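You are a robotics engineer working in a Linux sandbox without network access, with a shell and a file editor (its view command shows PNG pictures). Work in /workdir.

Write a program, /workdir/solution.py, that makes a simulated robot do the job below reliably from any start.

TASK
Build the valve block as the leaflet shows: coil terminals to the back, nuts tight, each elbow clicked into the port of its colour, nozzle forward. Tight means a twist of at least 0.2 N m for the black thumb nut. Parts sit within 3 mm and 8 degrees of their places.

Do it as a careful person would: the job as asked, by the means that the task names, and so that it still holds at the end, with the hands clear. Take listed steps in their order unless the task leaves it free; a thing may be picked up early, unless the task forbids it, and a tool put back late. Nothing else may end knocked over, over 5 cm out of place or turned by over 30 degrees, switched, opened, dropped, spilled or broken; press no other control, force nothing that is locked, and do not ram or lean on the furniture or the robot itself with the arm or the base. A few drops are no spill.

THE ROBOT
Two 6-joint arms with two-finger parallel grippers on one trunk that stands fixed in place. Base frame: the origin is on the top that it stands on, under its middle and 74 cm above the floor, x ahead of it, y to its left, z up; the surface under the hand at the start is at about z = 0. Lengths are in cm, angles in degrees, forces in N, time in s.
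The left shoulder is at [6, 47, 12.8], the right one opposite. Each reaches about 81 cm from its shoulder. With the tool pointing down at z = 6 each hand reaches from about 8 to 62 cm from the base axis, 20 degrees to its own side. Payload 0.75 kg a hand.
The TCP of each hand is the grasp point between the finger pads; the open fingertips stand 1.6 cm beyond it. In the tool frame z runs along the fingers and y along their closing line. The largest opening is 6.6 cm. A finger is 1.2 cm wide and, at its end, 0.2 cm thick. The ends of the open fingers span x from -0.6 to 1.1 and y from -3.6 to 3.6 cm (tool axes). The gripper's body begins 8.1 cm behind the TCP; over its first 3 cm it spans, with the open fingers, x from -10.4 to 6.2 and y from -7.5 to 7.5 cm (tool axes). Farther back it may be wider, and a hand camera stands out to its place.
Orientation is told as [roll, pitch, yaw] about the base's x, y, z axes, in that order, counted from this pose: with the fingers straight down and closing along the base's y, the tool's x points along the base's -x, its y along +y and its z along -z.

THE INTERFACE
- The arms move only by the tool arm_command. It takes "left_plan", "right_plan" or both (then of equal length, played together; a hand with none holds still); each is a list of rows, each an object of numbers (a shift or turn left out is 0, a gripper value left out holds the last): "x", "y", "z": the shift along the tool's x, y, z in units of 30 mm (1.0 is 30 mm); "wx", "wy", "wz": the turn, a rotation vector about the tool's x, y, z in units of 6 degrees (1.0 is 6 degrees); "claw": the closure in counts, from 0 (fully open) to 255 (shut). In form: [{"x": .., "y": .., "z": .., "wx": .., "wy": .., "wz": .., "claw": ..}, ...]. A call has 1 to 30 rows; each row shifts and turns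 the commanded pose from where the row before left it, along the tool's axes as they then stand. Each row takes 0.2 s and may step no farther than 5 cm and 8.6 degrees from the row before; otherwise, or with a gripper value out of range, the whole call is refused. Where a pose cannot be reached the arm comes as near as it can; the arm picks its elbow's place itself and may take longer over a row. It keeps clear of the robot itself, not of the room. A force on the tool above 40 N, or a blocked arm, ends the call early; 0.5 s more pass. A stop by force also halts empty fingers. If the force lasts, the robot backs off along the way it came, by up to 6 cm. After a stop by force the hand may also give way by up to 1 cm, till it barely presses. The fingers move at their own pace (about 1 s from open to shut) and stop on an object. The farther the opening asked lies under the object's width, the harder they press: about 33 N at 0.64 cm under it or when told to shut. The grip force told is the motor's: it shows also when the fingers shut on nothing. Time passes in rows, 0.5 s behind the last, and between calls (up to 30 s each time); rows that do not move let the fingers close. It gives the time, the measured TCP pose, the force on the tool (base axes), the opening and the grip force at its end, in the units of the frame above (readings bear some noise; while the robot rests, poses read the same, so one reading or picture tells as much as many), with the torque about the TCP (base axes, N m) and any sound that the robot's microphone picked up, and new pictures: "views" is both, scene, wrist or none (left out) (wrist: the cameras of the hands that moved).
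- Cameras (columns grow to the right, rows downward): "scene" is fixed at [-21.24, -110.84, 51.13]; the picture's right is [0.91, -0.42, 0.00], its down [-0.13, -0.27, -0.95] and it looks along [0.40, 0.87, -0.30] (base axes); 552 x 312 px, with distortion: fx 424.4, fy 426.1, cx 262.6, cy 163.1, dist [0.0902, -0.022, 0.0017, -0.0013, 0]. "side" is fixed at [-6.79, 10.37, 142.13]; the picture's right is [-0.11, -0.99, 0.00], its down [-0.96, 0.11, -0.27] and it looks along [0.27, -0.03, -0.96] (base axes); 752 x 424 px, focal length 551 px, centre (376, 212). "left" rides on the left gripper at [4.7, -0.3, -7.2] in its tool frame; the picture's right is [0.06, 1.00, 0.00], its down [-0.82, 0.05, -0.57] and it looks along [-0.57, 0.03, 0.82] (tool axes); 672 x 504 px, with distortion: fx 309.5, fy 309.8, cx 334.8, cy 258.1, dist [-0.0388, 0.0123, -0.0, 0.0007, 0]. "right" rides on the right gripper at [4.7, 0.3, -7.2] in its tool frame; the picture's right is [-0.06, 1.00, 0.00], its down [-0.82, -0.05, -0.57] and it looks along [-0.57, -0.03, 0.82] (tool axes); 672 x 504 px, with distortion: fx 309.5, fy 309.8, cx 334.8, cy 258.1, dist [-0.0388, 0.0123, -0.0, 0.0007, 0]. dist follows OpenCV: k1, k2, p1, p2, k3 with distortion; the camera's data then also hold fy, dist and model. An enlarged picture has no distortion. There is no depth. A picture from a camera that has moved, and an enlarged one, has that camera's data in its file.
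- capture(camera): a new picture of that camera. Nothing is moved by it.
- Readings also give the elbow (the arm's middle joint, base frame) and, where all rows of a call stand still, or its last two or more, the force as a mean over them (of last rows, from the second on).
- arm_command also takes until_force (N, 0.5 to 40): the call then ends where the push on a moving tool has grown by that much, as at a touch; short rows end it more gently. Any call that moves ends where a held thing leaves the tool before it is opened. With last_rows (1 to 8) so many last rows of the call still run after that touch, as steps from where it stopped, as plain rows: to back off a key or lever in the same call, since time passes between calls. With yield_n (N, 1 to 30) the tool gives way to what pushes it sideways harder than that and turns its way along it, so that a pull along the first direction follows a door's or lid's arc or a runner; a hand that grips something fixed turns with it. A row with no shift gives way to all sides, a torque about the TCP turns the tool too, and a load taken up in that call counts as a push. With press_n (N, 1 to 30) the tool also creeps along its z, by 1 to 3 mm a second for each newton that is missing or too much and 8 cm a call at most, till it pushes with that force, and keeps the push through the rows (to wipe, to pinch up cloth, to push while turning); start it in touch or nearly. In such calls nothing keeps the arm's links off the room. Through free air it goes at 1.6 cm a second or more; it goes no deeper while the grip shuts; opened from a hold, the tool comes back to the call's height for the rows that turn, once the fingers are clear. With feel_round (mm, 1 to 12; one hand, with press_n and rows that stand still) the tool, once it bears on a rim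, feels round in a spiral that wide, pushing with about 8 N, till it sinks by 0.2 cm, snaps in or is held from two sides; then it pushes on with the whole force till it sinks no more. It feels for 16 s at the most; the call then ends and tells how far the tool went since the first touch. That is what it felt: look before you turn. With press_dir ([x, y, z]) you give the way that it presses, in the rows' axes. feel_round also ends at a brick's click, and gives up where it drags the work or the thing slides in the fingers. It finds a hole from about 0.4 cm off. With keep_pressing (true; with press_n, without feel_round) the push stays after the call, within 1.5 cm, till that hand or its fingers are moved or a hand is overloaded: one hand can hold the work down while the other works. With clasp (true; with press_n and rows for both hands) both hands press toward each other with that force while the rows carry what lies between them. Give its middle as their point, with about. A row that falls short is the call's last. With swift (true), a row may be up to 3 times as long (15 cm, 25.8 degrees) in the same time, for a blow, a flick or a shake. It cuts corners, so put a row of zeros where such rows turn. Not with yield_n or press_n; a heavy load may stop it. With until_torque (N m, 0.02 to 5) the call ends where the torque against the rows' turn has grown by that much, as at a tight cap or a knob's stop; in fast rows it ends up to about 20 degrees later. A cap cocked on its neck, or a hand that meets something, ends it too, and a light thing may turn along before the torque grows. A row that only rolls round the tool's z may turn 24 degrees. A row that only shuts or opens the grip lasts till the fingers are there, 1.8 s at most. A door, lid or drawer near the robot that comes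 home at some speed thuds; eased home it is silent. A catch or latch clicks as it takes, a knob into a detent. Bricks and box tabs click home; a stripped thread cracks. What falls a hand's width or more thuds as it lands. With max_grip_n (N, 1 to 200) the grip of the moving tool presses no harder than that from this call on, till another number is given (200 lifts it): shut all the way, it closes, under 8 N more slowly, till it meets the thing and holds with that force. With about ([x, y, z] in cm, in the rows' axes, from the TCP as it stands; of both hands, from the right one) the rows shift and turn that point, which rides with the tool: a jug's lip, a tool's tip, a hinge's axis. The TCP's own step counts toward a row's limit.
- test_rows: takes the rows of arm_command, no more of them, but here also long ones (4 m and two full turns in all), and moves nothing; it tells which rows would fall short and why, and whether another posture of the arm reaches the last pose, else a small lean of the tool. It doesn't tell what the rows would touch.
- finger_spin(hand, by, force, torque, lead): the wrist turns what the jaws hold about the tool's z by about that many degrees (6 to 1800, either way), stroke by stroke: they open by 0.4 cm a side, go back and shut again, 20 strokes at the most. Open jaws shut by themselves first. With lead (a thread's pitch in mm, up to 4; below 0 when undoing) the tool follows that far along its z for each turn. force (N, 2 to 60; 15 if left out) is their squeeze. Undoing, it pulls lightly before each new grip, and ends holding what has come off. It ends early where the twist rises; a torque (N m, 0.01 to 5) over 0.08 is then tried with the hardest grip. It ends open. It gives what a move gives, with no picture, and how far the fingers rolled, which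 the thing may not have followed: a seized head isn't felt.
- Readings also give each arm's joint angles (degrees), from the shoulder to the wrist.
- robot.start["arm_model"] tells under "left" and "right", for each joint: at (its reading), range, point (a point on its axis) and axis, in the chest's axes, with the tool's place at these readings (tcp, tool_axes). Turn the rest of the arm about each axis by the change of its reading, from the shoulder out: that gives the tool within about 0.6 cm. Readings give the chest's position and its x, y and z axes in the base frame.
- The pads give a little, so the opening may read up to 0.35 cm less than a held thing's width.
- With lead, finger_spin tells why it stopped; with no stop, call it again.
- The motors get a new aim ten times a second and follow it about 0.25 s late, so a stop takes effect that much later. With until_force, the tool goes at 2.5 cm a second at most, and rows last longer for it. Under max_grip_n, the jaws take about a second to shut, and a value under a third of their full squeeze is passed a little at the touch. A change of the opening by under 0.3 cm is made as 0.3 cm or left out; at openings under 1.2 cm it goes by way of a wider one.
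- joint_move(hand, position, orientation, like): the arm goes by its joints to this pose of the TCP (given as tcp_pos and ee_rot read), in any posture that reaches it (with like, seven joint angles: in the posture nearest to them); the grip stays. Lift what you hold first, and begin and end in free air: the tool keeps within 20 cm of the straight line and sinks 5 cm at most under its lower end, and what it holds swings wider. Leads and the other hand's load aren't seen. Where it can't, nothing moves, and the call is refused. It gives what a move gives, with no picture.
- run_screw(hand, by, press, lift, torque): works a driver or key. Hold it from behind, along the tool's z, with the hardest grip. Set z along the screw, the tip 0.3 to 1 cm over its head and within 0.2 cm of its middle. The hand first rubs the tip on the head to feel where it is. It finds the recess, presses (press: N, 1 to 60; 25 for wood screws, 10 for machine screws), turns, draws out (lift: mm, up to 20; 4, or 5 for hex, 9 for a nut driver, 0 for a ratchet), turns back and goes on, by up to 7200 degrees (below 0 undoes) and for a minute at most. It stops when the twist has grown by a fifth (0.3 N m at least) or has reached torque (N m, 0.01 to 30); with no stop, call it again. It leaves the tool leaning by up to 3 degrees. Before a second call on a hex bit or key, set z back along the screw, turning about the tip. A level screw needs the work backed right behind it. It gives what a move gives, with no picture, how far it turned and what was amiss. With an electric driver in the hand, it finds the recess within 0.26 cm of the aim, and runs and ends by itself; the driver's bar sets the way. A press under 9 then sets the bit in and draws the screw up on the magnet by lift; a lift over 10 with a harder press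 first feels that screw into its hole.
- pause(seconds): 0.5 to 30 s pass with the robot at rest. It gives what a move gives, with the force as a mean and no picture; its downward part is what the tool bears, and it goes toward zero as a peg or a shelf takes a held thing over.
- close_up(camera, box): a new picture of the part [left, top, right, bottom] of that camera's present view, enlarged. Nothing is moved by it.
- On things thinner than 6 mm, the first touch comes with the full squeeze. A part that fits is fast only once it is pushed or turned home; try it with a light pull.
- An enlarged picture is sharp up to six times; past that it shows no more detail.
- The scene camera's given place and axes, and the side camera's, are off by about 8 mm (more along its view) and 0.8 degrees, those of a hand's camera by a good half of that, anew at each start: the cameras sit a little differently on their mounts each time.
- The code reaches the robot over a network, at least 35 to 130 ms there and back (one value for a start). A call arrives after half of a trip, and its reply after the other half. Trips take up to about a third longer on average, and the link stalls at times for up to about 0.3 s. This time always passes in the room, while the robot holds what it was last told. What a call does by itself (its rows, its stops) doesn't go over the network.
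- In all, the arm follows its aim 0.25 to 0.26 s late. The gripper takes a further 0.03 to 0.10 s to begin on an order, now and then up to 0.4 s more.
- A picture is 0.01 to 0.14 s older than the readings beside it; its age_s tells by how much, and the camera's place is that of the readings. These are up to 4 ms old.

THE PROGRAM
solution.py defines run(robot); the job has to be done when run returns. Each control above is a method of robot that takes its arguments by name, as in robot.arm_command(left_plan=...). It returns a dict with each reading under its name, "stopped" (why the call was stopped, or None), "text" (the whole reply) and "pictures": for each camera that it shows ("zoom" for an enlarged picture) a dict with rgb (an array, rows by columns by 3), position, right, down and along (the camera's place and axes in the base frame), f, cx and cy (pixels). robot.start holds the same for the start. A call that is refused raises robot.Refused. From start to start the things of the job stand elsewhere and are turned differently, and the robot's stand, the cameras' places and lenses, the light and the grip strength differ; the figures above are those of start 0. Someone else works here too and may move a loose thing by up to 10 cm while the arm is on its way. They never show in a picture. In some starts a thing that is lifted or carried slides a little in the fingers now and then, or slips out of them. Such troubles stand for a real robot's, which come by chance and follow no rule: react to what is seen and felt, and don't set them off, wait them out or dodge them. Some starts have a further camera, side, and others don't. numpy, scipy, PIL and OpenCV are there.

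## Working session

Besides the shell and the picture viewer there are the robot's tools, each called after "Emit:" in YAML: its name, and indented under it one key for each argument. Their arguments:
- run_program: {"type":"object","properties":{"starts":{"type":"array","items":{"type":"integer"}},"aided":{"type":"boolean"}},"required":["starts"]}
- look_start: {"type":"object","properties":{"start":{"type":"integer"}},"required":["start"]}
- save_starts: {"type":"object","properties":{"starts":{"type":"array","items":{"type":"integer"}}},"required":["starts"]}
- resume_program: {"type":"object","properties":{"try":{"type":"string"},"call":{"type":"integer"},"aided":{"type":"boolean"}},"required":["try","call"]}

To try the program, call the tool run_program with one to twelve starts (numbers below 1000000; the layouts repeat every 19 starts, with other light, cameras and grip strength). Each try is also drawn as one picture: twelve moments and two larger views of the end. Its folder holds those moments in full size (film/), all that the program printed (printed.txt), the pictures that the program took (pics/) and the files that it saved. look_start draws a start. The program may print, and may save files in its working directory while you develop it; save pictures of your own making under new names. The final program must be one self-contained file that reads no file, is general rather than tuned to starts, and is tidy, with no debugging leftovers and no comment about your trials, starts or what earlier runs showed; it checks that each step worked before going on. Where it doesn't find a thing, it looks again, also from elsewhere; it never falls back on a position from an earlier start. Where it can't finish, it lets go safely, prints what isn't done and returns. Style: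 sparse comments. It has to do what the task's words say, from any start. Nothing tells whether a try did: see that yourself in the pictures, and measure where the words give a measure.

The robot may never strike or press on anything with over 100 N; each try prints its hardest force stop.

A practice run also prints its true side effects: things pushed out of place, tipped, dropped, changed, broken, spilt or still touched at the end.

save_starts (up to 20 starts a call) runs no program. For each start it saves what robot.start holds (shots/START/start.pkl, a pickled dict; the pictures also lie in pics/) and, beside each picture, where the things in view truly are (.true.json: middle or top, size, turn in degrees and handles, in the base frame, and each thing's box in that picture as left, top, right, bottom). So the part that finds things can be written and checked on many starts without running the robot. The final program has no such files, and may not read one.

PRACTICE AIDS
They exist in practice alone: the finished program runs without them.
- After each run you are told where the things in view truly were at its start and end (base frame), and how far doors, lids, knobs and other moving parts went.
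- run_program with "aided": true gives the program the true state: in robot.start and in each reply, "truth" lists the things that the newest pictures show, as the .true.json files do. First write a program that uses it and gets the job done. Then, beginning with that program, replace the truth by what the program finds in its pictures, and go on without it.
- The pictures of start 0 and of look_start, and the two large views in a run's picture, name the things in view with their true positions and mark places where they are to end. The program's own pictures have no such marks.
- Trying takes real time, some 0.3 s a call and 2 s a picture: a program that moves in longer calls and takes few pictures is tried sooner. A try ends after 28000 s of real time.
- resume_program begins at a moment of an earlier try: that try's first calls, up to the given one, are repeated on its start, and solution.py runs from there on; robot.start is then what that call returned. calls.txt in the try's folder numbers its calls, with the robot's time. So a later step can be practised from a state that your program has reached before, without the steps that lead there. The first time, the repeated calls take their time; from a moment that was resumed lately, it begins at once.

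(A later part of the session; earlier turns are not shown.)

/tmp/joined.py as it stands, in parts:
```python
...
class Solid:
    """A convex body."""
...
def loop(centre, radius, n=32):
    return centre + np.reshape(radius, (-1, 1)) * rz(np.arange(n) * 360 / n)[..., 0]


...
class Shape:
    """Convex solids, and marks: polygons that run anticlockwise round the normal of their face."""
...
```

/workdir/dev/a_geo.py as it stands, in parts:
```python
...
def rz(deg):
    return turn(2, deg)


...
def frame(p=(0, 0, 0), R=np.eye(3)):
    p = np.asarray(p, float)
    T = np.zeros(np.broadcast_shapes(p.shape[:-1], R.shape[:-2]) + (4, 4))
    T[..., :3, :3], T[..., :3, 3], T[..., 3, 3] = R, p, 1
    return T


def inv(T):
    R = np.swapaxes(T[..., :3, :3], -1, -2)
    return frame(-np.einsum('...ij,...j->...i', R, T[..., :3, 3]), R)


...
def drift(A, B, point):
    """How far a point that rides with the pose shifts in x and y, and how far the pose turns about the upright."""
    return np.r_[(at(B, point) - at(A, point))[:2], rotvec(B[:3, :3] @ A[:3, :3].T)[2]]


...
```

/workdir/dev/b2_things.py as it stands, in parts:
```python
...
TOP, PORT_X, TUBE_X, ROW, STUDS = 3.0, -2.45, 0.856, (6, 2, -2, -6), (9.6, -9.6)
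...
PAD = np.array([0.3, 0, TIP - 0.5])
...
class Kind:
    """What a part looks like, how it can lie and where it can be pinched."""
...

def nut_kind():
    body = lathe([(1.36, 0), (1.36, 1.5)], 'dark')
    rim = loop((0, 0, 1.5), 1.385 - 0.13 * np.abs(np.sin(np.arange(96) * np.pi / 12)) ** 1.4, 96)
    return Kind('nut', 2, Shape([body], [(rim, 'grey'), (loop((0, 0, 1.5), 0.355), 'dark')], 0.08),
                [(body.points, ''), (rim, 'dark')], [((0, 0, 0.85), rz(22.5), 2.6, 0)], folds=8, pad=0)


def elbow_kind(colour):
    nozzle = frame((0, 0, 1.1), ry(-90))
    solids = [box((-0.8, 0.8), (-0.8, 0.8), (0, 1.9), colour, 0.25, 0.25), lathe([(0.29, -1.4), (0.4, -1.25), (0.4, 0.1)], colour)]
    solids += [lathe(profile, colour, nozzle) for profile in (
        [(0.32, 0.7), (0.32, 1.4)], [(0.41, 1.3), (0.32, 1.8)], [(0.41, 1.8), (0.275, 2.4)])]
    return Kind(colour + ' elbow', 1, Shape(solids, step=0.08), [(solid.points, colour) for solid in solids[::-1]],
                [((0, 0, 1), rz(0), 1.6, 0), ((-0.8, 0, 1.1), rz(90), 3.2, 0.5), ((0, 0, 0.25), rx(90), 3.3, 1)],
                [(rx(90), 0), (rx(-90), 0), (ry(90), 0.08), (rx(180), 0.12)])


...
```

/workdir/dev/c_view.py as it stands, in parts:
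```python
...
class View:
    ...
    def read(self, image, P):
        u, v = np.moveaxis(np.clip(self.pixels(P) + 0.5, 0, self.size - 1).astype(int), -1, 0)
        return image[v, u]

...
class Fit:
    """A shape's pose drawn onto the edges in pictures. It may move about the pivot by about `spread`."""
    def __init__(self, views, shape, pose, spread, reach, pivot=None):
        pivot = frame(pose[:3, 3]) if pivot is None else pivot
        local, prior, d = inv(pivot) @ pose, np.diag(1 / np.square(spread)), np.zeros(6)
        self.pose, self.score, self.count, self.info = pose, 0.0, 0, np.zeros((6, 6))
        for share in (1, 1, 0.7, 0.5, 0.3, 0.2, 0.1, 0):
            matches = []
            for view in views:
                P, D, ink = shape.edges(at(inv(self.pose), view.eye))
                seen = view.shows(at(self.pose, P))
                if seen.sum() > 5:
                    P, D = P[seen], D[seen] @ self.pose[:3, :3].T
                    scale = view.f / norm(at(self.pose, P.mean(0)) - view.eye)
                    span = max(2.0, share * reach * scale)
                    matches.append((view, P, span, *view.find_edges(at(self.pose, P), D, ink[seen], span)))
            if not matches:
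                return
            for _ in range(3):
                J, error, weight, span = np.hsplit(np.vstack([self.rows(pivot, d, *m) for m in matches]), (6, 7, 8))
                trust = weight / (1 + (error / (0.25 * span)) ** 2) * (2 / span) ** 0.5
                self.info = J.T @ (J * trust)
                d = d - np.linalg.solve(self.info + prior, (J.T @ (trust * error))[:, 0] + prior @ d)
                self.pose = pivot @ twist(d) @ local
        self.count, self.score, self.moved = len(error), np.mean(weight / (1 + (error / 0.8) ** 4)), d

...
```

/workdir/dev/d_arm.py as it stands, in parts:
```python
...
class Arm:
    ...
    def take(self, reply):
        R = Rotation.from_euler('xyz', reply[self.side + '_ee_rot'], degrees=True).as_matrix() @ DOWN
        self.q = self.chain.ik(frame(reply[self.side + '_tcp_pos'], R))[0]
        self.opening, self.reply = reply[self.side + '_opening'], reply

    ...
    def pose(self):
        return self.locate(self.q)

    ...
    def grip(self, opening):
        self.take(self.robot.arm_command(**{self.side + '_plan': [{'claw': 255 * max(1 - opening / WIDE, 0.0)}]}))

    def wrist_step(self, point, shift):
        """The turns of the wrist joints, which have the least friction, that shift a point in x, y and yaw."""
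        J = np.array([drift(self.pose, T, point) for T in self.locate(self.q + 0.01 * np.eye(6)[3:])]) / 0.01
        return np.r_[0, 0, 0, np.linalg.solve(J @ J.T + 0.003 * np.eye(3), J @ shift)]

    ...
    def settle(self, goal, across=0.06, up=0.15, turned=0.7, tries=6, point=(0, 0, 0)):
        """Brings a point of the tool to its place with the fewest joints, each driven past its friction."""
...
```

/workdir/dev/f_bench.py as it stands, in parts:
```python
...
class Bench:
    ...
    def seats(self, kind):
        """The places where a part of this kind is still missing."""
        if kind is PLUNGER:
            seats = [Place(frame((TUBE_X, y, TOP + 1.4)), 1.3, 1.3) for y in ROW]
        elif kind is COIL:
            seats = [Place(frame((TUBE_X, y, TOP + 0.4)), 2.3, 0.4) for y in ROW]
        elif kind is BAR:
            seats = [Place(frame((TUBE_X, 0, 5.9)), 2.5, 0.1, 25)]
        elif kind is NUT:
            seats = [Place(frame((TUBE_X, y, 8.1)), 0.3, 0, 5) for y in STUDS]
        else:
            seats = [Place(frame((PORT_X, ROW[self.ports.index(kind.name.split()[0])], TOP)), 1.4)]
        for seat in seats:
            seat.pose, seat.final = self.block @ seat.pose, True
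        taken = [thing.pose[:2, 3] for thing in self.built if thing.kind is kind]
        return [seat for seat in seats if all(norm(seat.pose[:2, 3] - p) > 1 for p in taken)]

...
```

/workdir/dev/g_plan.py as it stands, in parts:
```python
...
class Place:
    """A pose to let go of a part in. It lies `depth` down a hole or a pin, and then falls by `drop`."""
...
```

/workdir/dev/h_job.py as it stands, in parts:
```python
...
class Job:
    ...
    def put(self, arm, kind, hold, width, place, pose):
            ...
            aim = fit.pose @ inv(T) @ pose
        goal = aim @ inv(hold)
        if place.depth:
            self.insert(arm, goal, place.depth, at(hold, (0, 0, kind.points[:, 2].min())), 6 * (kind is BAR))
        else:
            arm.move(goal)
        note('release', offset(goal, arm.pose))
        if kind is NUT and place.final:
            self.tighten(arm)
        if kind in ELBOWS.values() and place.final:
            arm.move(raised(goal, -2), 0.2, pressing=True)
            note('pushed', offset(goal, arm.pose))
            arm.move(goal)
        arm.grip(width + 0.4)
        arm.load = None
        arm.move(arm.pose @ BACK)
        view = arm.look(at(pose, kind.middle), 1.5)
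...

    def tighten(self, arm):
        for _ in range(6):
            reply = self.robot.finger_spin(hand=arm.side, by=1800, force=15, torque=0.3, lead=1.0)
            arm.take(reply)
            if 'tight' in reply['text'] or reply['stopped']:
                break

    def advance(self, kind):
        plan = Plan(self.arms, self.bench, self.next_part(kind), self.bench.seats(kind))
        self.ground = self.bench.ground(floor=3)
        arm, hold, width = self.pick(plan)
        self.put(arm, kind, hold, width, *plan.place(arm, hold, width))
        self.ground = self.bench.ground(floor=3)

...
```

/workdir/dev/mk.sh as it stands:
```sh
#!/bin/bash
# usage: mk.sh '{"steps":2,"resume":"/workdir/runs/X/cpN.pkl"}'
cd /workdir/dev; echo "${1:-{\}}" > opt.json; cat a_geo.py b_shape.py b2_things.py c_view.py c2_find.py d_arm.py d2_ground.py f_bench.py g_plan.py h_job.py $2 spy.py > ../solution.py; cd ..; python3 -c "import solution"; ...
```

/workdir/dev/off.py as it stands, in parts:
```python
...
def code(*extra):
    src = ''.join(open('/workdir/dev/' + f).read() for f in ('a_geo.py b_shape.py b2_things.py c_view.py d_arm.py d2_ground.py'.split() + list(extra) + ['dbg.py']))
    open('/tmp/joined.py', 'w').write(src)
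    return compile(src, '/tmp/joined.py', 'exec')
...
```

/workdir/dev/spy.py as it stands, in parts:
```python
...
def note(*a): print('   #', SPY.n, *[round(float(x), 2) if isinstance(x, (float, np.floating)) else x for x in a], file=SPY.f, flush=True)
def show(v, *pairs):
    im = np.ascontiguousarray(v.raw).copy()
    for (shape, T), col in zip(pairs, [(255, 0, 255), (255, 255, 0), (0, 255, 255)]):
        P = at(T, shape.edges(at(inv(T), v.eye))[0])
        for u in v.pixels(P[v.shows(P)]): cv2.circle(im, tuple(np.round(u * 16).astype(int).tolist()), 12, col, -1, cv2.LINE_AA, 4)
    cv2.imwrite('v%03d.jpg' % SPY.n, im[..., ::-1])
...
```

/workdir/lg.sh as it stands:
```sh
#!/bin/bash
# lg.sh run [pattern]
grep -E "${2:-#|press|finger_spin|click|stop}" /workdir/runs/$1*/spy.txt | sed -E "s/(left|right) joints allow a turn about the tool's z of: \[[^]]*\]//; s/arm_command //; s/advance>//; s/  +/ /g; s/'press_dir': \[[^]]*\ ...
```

View /tmp/a.png

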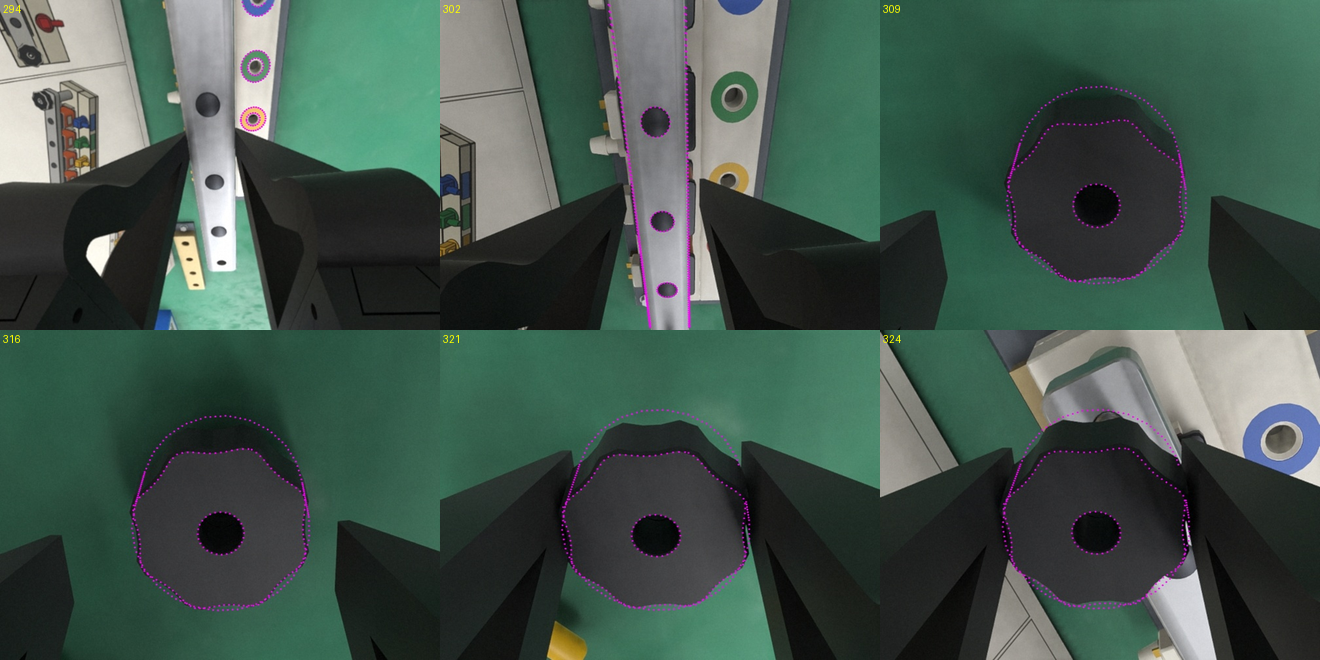

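```bash
cd /workdir/dev; python3 - <<'E'
s=open('b2_things.py').read()
a=s.index('def nut_kind');b=s.index('def elbow_kind')
s=s[:a]+'''def nut_kind(low=0.4):
    rim = loop((0, 0, 1.5), 1.385 - 0.13 * np.abs(np.sin(np.arange(96) * np.pi / 12)) ** 1.4, 96)
    knob, hub = Solid(np.vstack([rim, rim - (0, 0, 1.5 - low)]), 'dark'), loop((0, 0, 0), 0.7)
    return Kind('nut', 2, Shape([knob], [(rim, 'grey'), (loop((0, 0, 1.5), 0.355), 'dark')], 0.08),
                [(np.vstack([knob.points, hub]), ''), (rim, 'dark')], [((0, 0, 0.95), rz(22.5), 2.6, 0)], folds=8, pad=0)


'''+s[b:]
open('b2_things.py','w').write(s)
s=open('c_view.py').read()
s=s.replace("matches.append((view, P, span, *","blur = max(0.8, 0.022 * scale)\n                    matches.append((view, P, span, *").replace("(error / 0.8) ** 4","(error / blur) ** 4").replace("span = max(2.0, share * reach * scale)","span = max(2.0, 0.04 * scale, share * reach * scale)")
open('c_view.py','w').write(s)
s=open('f_bench.py').read()
s=s.replace("Place(frame((TUBE_X, y, 8.1)), 0.3, 0, 5)","Place(frame((TUBE_X, y, 7.4)), 1, 0, 5)")
open('f_bench.py','w').write(s)
s=open('spy.py').read()
s=s.replace("""def show(v, *pairs):
""","""def show(v, *pairs):
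    _pk.dump(dict(n=SPY.n, fits=[T for _, T in pairs]), SPY.p)
""")
open('spy.py','w').write(s)
E
cat >> off.py <<'E'
def views(G, run):
    f = open(glob.glob('/workdir/runs/%s*' % run)[0] + '/views.pkl', 'rb'); out = {}
    while True:
        try: l = pickle.load(f)
        except EOFError: return out
        if 'fits' in l: out[l['n']].fits = l['fits']; continue
        import cv2
        T = l['pose']; v = G['View'](dict(rgb=cv2.imdecode(l['jpg'], 1), f=l['f'], cx=l['centre'][0], cy=l['centre'][1], position=T[:3, 3], right=T[:3, 0], down=T[:3, 1], along=T[:3, 2]))
        v.hand, v.opening, v.q, v.side = l['hand'], l['opening'], l['q'], l['side']
        v.screens = [(v.hand, s) for s in G['fingers'](v.opening) + G['finger_roots'](v.opening)]; out[l['n']] = v
def checkpoint_job(G, path):
    K = {k.name: k for k in [G['PLUNGER'], G['COIL'], G['BAR'], G['NUT'], G['RACK'], *G['ELBOWS'].values()]}
    class U(pickle.Unpickler):
        def persistent_load(s, i): return None if i in ('robot', 'ground', 'reply') else G[i[1:]] if i[0] == '.' else K[i]
    return U(open(path, 'rb')).load()
E
cat > t18.py <<'E'
from off import *
exec(code())
V=views(globals(),'026')
for n in (321,324):
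    v=V[n]
    for low in(.2,.3,.4,.5,.6,.7):
        k=nut_kind(low);T=v.hand@inv(k.grasps[[i for i,g in enumerate(k.grasps) if g[2,2]<-.999][0]])
        f=Fit([v],k.shape,T,[.3,.03,.2,.5,.3,3],.3,v.hand@frame(PAD));print(n,low,round(f.score,2),f.moved)
E
python3 t18.py
```

```text
321 0.2 0.58 [-0.011 -0.    -0.238 -0.127 -0.014  0.482]
321 0.3 0.61 [-0.023 -0.002 -0.221 -0.111 -0.236  0.449]
321 0.4 0.65 [-0.014 -0.001 -0.234 -0.129 -0.071  0.494]
321 0.5 0.67 [ 0.009  0.003 -0.265 -0.269  0.363  0.364]
321 0.6 0.64 [ 0.039  0.006 -0.309 -0.301  0.83   0.33 ]
321 0.7 0.59 [ 0.037  0.004 -0.308 -0.183  0.757  0.344]
324 0.2 0.5 [-0.014 -0.003 -0.231  0.092 -0.019  0.586]
324 0.3 0.52 [-0.022 -0.005 -0.221  0.212 -0.207  0.558]
324 0.4 0.56 [-0.015 -0.005 -0.23   0.295 -0.05   0.574]
324 0.5 0.58 [ 0.01  -0.001 -0.262  0.186  0.439  0.567]
324 0.6 0.54 [ 0.04   0.004 -0.307  0.119  0.826  0.564]
324 0.7 0.48 [ 0.083  0.007 -0.367  0.143  1.125  0.239]
```

```bash
cd /workdir/dev; sed -i 's/def nut_kind(low=0.4)/def nut_kind()/; s/(0, 0, 1.5 - low)/(0, 0, 1.03)/; s/((0, 0, 0.95), rz(22.5)/((0, 0, 1), rz(22.5)/' b2_things.py; ./mk.sh '{"steps":2,"resume":"/workdir/runs/026_start1/cp302.pkl"}'
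```

```text
(no output)
```

Emit:
resume_program:
  try: "026_start1"
  call: 302

```text
start 1: the program ran to its end; ended at 728 s after 47 calls; force stops 0; side effects: none; picture: runs/027_start1/film.png
truly, at the start (base frame, cm): valve plunger middle [26.5, 33.8, 1.4], turned -108.0 degrees; valve coil middle [25.3, 18.4, 1.4], turned -55.0 degrees; valve plunger middle [30.5, 39.3, 1.4], turned 126.0 degrees; valve coil middle [31.3, 15.9, 1.4], turned -78.0 degrees; valve plunger middle [15.7, 8.2, 1.4], turned 39.0 degrees; valve coil middle [23.6, 27.7, 1.4], turned 110.0 degrees; valve plunger middle [21.3, 22.9, 1.4], turned 137.0 degrees; valve coil middle [12.1, 33.2, 1.4], turned 133.0 degrees; clamp bar middle [21.4, -1.9, 0.5], turned -97.0 degrees; red hose elbow middle [50.0, -24.5, 0.8], turned -163.0 degrees; yellow hose elbow middle [28.2, -18.5, 0.8], turned 64.0 degrees; green hose elbow middle [29.3, -39.4, 0.8], turned 141.0 degrees; blue hose elbow middle [46.0, -31.2, 0.8], turned 111.0 degrees; black thumb nut middle [31.2, -26.2, 0.8], turned -132.0 degrees; black thumb nut middle [23.0, -22.1, 0.8], turned -179.0 degrees; air manifold middle [31.4, 0.0, 4.6], turned -90.0 degrees
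truly, at the end (base frame, cm): valve coil middle [32.2, -6.0, 4.4], turned -92.0 degrees; valve coil middle [32.2, 2.0, 4.4], turned -91.0 degrees; valve plunger middle [31.9, 6.0, 4.4], turned 80.0 degrees; valve coil middle [32.2, -2.0, 4.4], turned -90.0 degrees; valve plunger middle [32.0, 2.0, 4.4], turned 121.0 degrees; valve coil middle [32.2, 6.0, 4.4], turned -91.0 degrees; clamp bar middle [31.9, 0.1, 6.3], turned -90.0 degrees; red hose elbow middle [50.0, -24.5, 0.8], turned -163.0 degrees; yellow hose elbow middle [28.2, -18.5, 0.8], turned 64.0 degrees; green hose elbow middle [29.3, -39.4, 0.8], turned 141.0 degrees; blue hose elbow middle [46.0, -31.2, 0.8], turned 111.0 degrees; black thumb nut middle [31.9, -9.6, 7.9], turned 17.0 degrees; black thumb nut middle [22.0, -0.1, 0.8], turned 174.0 degrees; air manifold middle [31.4, 0.0, 4.6], turned -90.0 degrees; leaflet middle [48.7, 6.9, 13.3], turned -94.0 degrees; air fitting middle [48.2, 52.2, 1.2], turned -94.0 degrees
```

```bash
cd /workdir; ./lg.sh 027 'INSERT|STUCK|TROUB|pick [lr]|check|spin|# [0-9]* left|click|target|gripped|in hand' 600
```

```text
 # 302 === checkpoint nut
 # 308 pick right cost 1.22 tilt 0.26
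 # 313 gripped [-0.01 0.09 -0.01 -0.04 -0.36 -0.01] 2.64 2.6
 # 315 in hand 0.53 [-0.09 -0. -0.03 -0.55 -0.2 0.03]
 # 318 in hand 0.58 [ 0. -0. -0. -0.09 -0.09 -0.01]
 # 319 target 0.99 55 [ 0.01 -0.06 0.01 0.01 0. -0.03]
 # 323 INSERTED 0: 0.4 0.4 0.10 -7.5; 0: -0.8 0.1 0.19 -11.5; -0.15
324 563.7 put>tighten finger_spin {'hand': 'right', 'by': 1800, 'force': 15, 'torque': 0.3, 'lead': 1.0} [32.02, -9.31, 9.42] [0.1, -1.1, -92.4] [-1.2, -3.2, -0.9] 6.6 fingers rolled: 401.0 | strokes: 5
325 636.3 put>tighten finger_spin {'hand': 'right', 'by': 1800, 'force': 15, 'torque': 0.3, 'lead': 1.0} [32.15, -9.68, 7.61] [-0.6, -1.2, -120.4] [0.3, 0.9, 0.9] 6.6 fingers rolled: 148.0 | strokes: 4
326 698.2 put>tighten finger_spin {'hand': 'right', 'by': 1800, 'force': 15, 'torque': 0.3, 'lead': 1.0} [31.91, -9.4, 5.7] [-1.3, -1.2, -86.9] [-0.5, -1.4, -0.1] 1.98 fingers rolled: 31.0 | strokes: 1 | stopped: the grip shut on nothing
 # 329 left 0.43 [ 0.03 0.03 -0.31 -1.39 0.02 -19.76]
 # 329 === checkpoint nut
 # 336 pick right cost 4.98 tilt 0.3
 # 340 gripped [-0.09 -0.01 -0.03 0.27 -0.15 -0.24] 2.64 2.6
 # 342 in hand 0.67 [ 0.01 0.01 -0.13 0.04 0.31 0.56]
 # 345 in hand 0.62 [ 0.02 0. -0.03 -0.05 0.17 0.04]
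 # 349 left 0.71 [ 0.12 -0.12 -0.03 -0.29 0.55 -0.18]
 # 349 === checkpoint nut
```

```bash
cd /workdir/dev; sed -i 's/((0, 0, 1), rz(22.5)/((0, 0, 1.1), rz(22.5)/' b2_things.py; python3 - <<'E'
s=open('h_job.py').read()
a=s.index('    def tighten');b=s.index('    def advance')
s=s[:a]+'''    def tighten(self, arm, width):
        """Runs a nut down with a light grip, stroke by stroke, and then draws it tight."""
        goal = arm.pose
        for stroke in range(16):
            start = arm.q[5]
            free = arm.roll(arm.limits[5, 1] - start, 20, until_torque=0.12, max_grip_n=10)
            note('stroke', arm.q[5] - start, arm.reply[arm.side + '_moment'], arm.opening, arm.pose[:3, 3] - goal[:3, 3])
            if not free:
                for k in range(4):
                    start = arm.q[5]
                    arm.roll(20, 1.5, until_torque=0.3, max_grip_n=200)
                    note('tight', arm.q[5] - start, arm.reply[arm.side + '_moment'], arm.opening, arm.pose[:3, 3] - goal[:3, 3])
                break
            goal = frame(goal[:3, 3] - (0, 0, (arm.q[5] - start) / 3600), rz(drift(goal, arm.pose, PAD)[2]) @ goal[:3, :3])
            arm.grip(width + 1.2)
            arm.settle(goal, 0.2, 0.15, 1.5, 3)
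            arm.roll(-315, 23)
            arm.grip(0)

'''+s[b:]
s=s.replace("self.tighten(arm)","self.tighten(arm, width)")
open('h_job.py','w').write(s)
s=open('d_arm.py').read()
s=s.replace('''    def wrist_step(''','''    def roll(self, angle, step, **options):
        """Turns the hand about its own axis; false if that was stopped."""
        n = int(abs(angle) / step) + 1
        self.take(self.robot.arm_command(**{self.side + '_plan': [{'wz': float(angle / n / 6)}] * n}, **options))
        self.lag[5] = np.sign(angle) * self.SLACK[5]
        if self.reply['stopped']:
            self.lag = np.zeros(6)
        return not self.reply['stopped']

    def wrist_step(''')
open('d_arm.py','w').write(s)
E
./mk.sh '{"steps":1,"resume":"/workdir/runs/026_start1/cp302.pkl"}'
```

```text
(no output)
```

Emit:
resume_program:
  try: "026_start1"
  call: 302

```text
start 1: the program ran to its end; ended at 589 s after 64 calls; force stops 0; side effects: vb nut0 is still touched; picture: runs/028_start1/film.png
truly, at the start (base frame, cm): valve plunger middle [26.5, 33.8, 1.4], turned -108.0 degrees; valve coil middle [25.3, 18.4, 1.4], turned -55.0 degrees; valve plunger middle [30.5, 39.3, 1.4], turned 126.0 degrees; valve coil middle [31.3, 15.9, 1.4], turned -78.0 degrees; valve plunger middle [15.7, 8.2, 1.4], turned 39.0 degrees; valve coil middle [23.6, 27.7, 1.4], turned 110.0 degrees; valve plunger middle [21.3, 22.9, 1.4], turned 137.0 degrees; valve coil middle [12.1, 33.2, 1.4], turned 133.0 degrees; clamp bar middle [21.4, -1.9, 0.5], turned -97.0 degrees; red hose elbow middle [50.0, -24.5, 0.8], turned -163.0 degrees; yellow hose elbow middle [28.2, -18.5, 0.8], turned 64.0 degrees; green hose elbow middle [29.3, -39.4, 0.8], turned 141.0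 degrees; blue hose elbow middle [46.0, -31.2, 0.8], turned 111.0 degrees; black thumb nut middle [31.2, -26.2, 0.8], turned -132.0 degrees; black thumb nut middle [23.0, -22.1, 0.8], turned -179.0 degrees; air manifold middle [31.4, 0.0, 4.6], turned -90.0 degrees
truly, at the end (base frame, cm): valve coil middle [32.2, -6.1, 4.4], turned -93.0 degrees; valve coil middle [32.2, 2.0, 4.4], turned -92.0 degrees; valve coil middle [32.2, -2.1, 4.4], turned -90.0 degrees; valve coil middle [32.2, 5.9, 4.4], turned -91.0 degrees; clamp bar middle [32.1, 0.0, 6.4], turned -90.0 degrees; red hose elbow middle [50.0, -24.5, 0.8], turned -163.0 degrees; yellow hose elbow middle [28.2, -18.5, 0.8], turned 64.0 degrees; green hose elbow middle [29.3, -39.4, 0.8], turned 141.0 degrees; blue hose elbow middle [46.0, -31.2, 0.8], turned 111.0 degrees; black thumb nut middle [32.0, -9.6, 7.4], turned 141.0 degrees; black thumb nut middle [23.0, -22.1, 0.8], turned -179.0 degrees; air manifold middle [31.4, 0.0, 4.7], turned -90.0 degrees; leaflet middle [48.7, 6.9, 13.3], turned -94.0 degrees; air fitting middle [48.2, 52.2, 1.2], turned -94.0 degrees; parts bin middle [55.0, 55.0, 4.3], turned -92.0 degrees
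```

```bash
cd /workdir; ./lg.sh 028 'INSERT|STUCK|TROUB|stroke|tight |# [0-9]* left|stopped' 300
```

```text
 # 324 INSERTED 0: 0.0 0.0 -0.04 -6.9; 0: -0.3 0.2 -0.05 -11.5; -0.15
 # 325 stroke 180.33 [-0.12, 0.08, 0.07] 2.67 [ 0.05 -0.16 -0.09]
 # 329 stroke 314.32 [0.06, -0.05, 0.12] 2.7 [ 0.07 -0.1 -0.71]
 # 336 stroke 314.01 [0.12, -0.08, 0.08] 2.67 [-0.04 -0.22 -0.04]
 # 341 stroke 315.63 [0.13, 0.1, 0.09] 2.67 [0.08 0.07 0.07]
 # 347 stroke 314.78 [-0.02, -0.09, 0.08] 2.67 [-0. -0.1 -0.15]
 # 351 stroke 313.71 [0.08, 0.02, 0.05] 2.67 [-0. -0.09 -0.11]
 # 355 stroke 313.94 [0.08, 0.04, 0.08] 2.67 [ 0.01 -0.12 -0.05]
359 573.9 put>tighten>roll {'right_plan': 16, 'until_torque': 0.12, 'max_grip_n': 10} [31.51, -8.24, 9.16] [1.6, 1.4, -79.2] [3.5, 3.1, -0.5] 1.46 | stopped in row 16 (right hand): the torque grew by the amount asked; the commanded pose is now the measured one
 # 359 stroke 281.06 [-0.04, 0.04, -0.07] 1.46 [-0.38 1.35 0.34]
 # 360 tight 19.1 [-0.01, -0.02, 0.11] 0.0 [-0.37 1.54 0.46]
 # 361 tight 19.89 [0.02, 0.03, 0.06] 0.0 [-0.41 1.49 0.48]
 # 362 tight 0.24 [-0.06, 0.03, -0.02] 0.0 [-0.31 1.41 0.49]
 # 363 tight 0.16 [0.0, 0.08, -0.03] 0.0 [-0.2 1.28 0.53]
 # 366 left 0.46 [ 0.08 -0.07 -0.75 0.67 0.63 6.97]
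```

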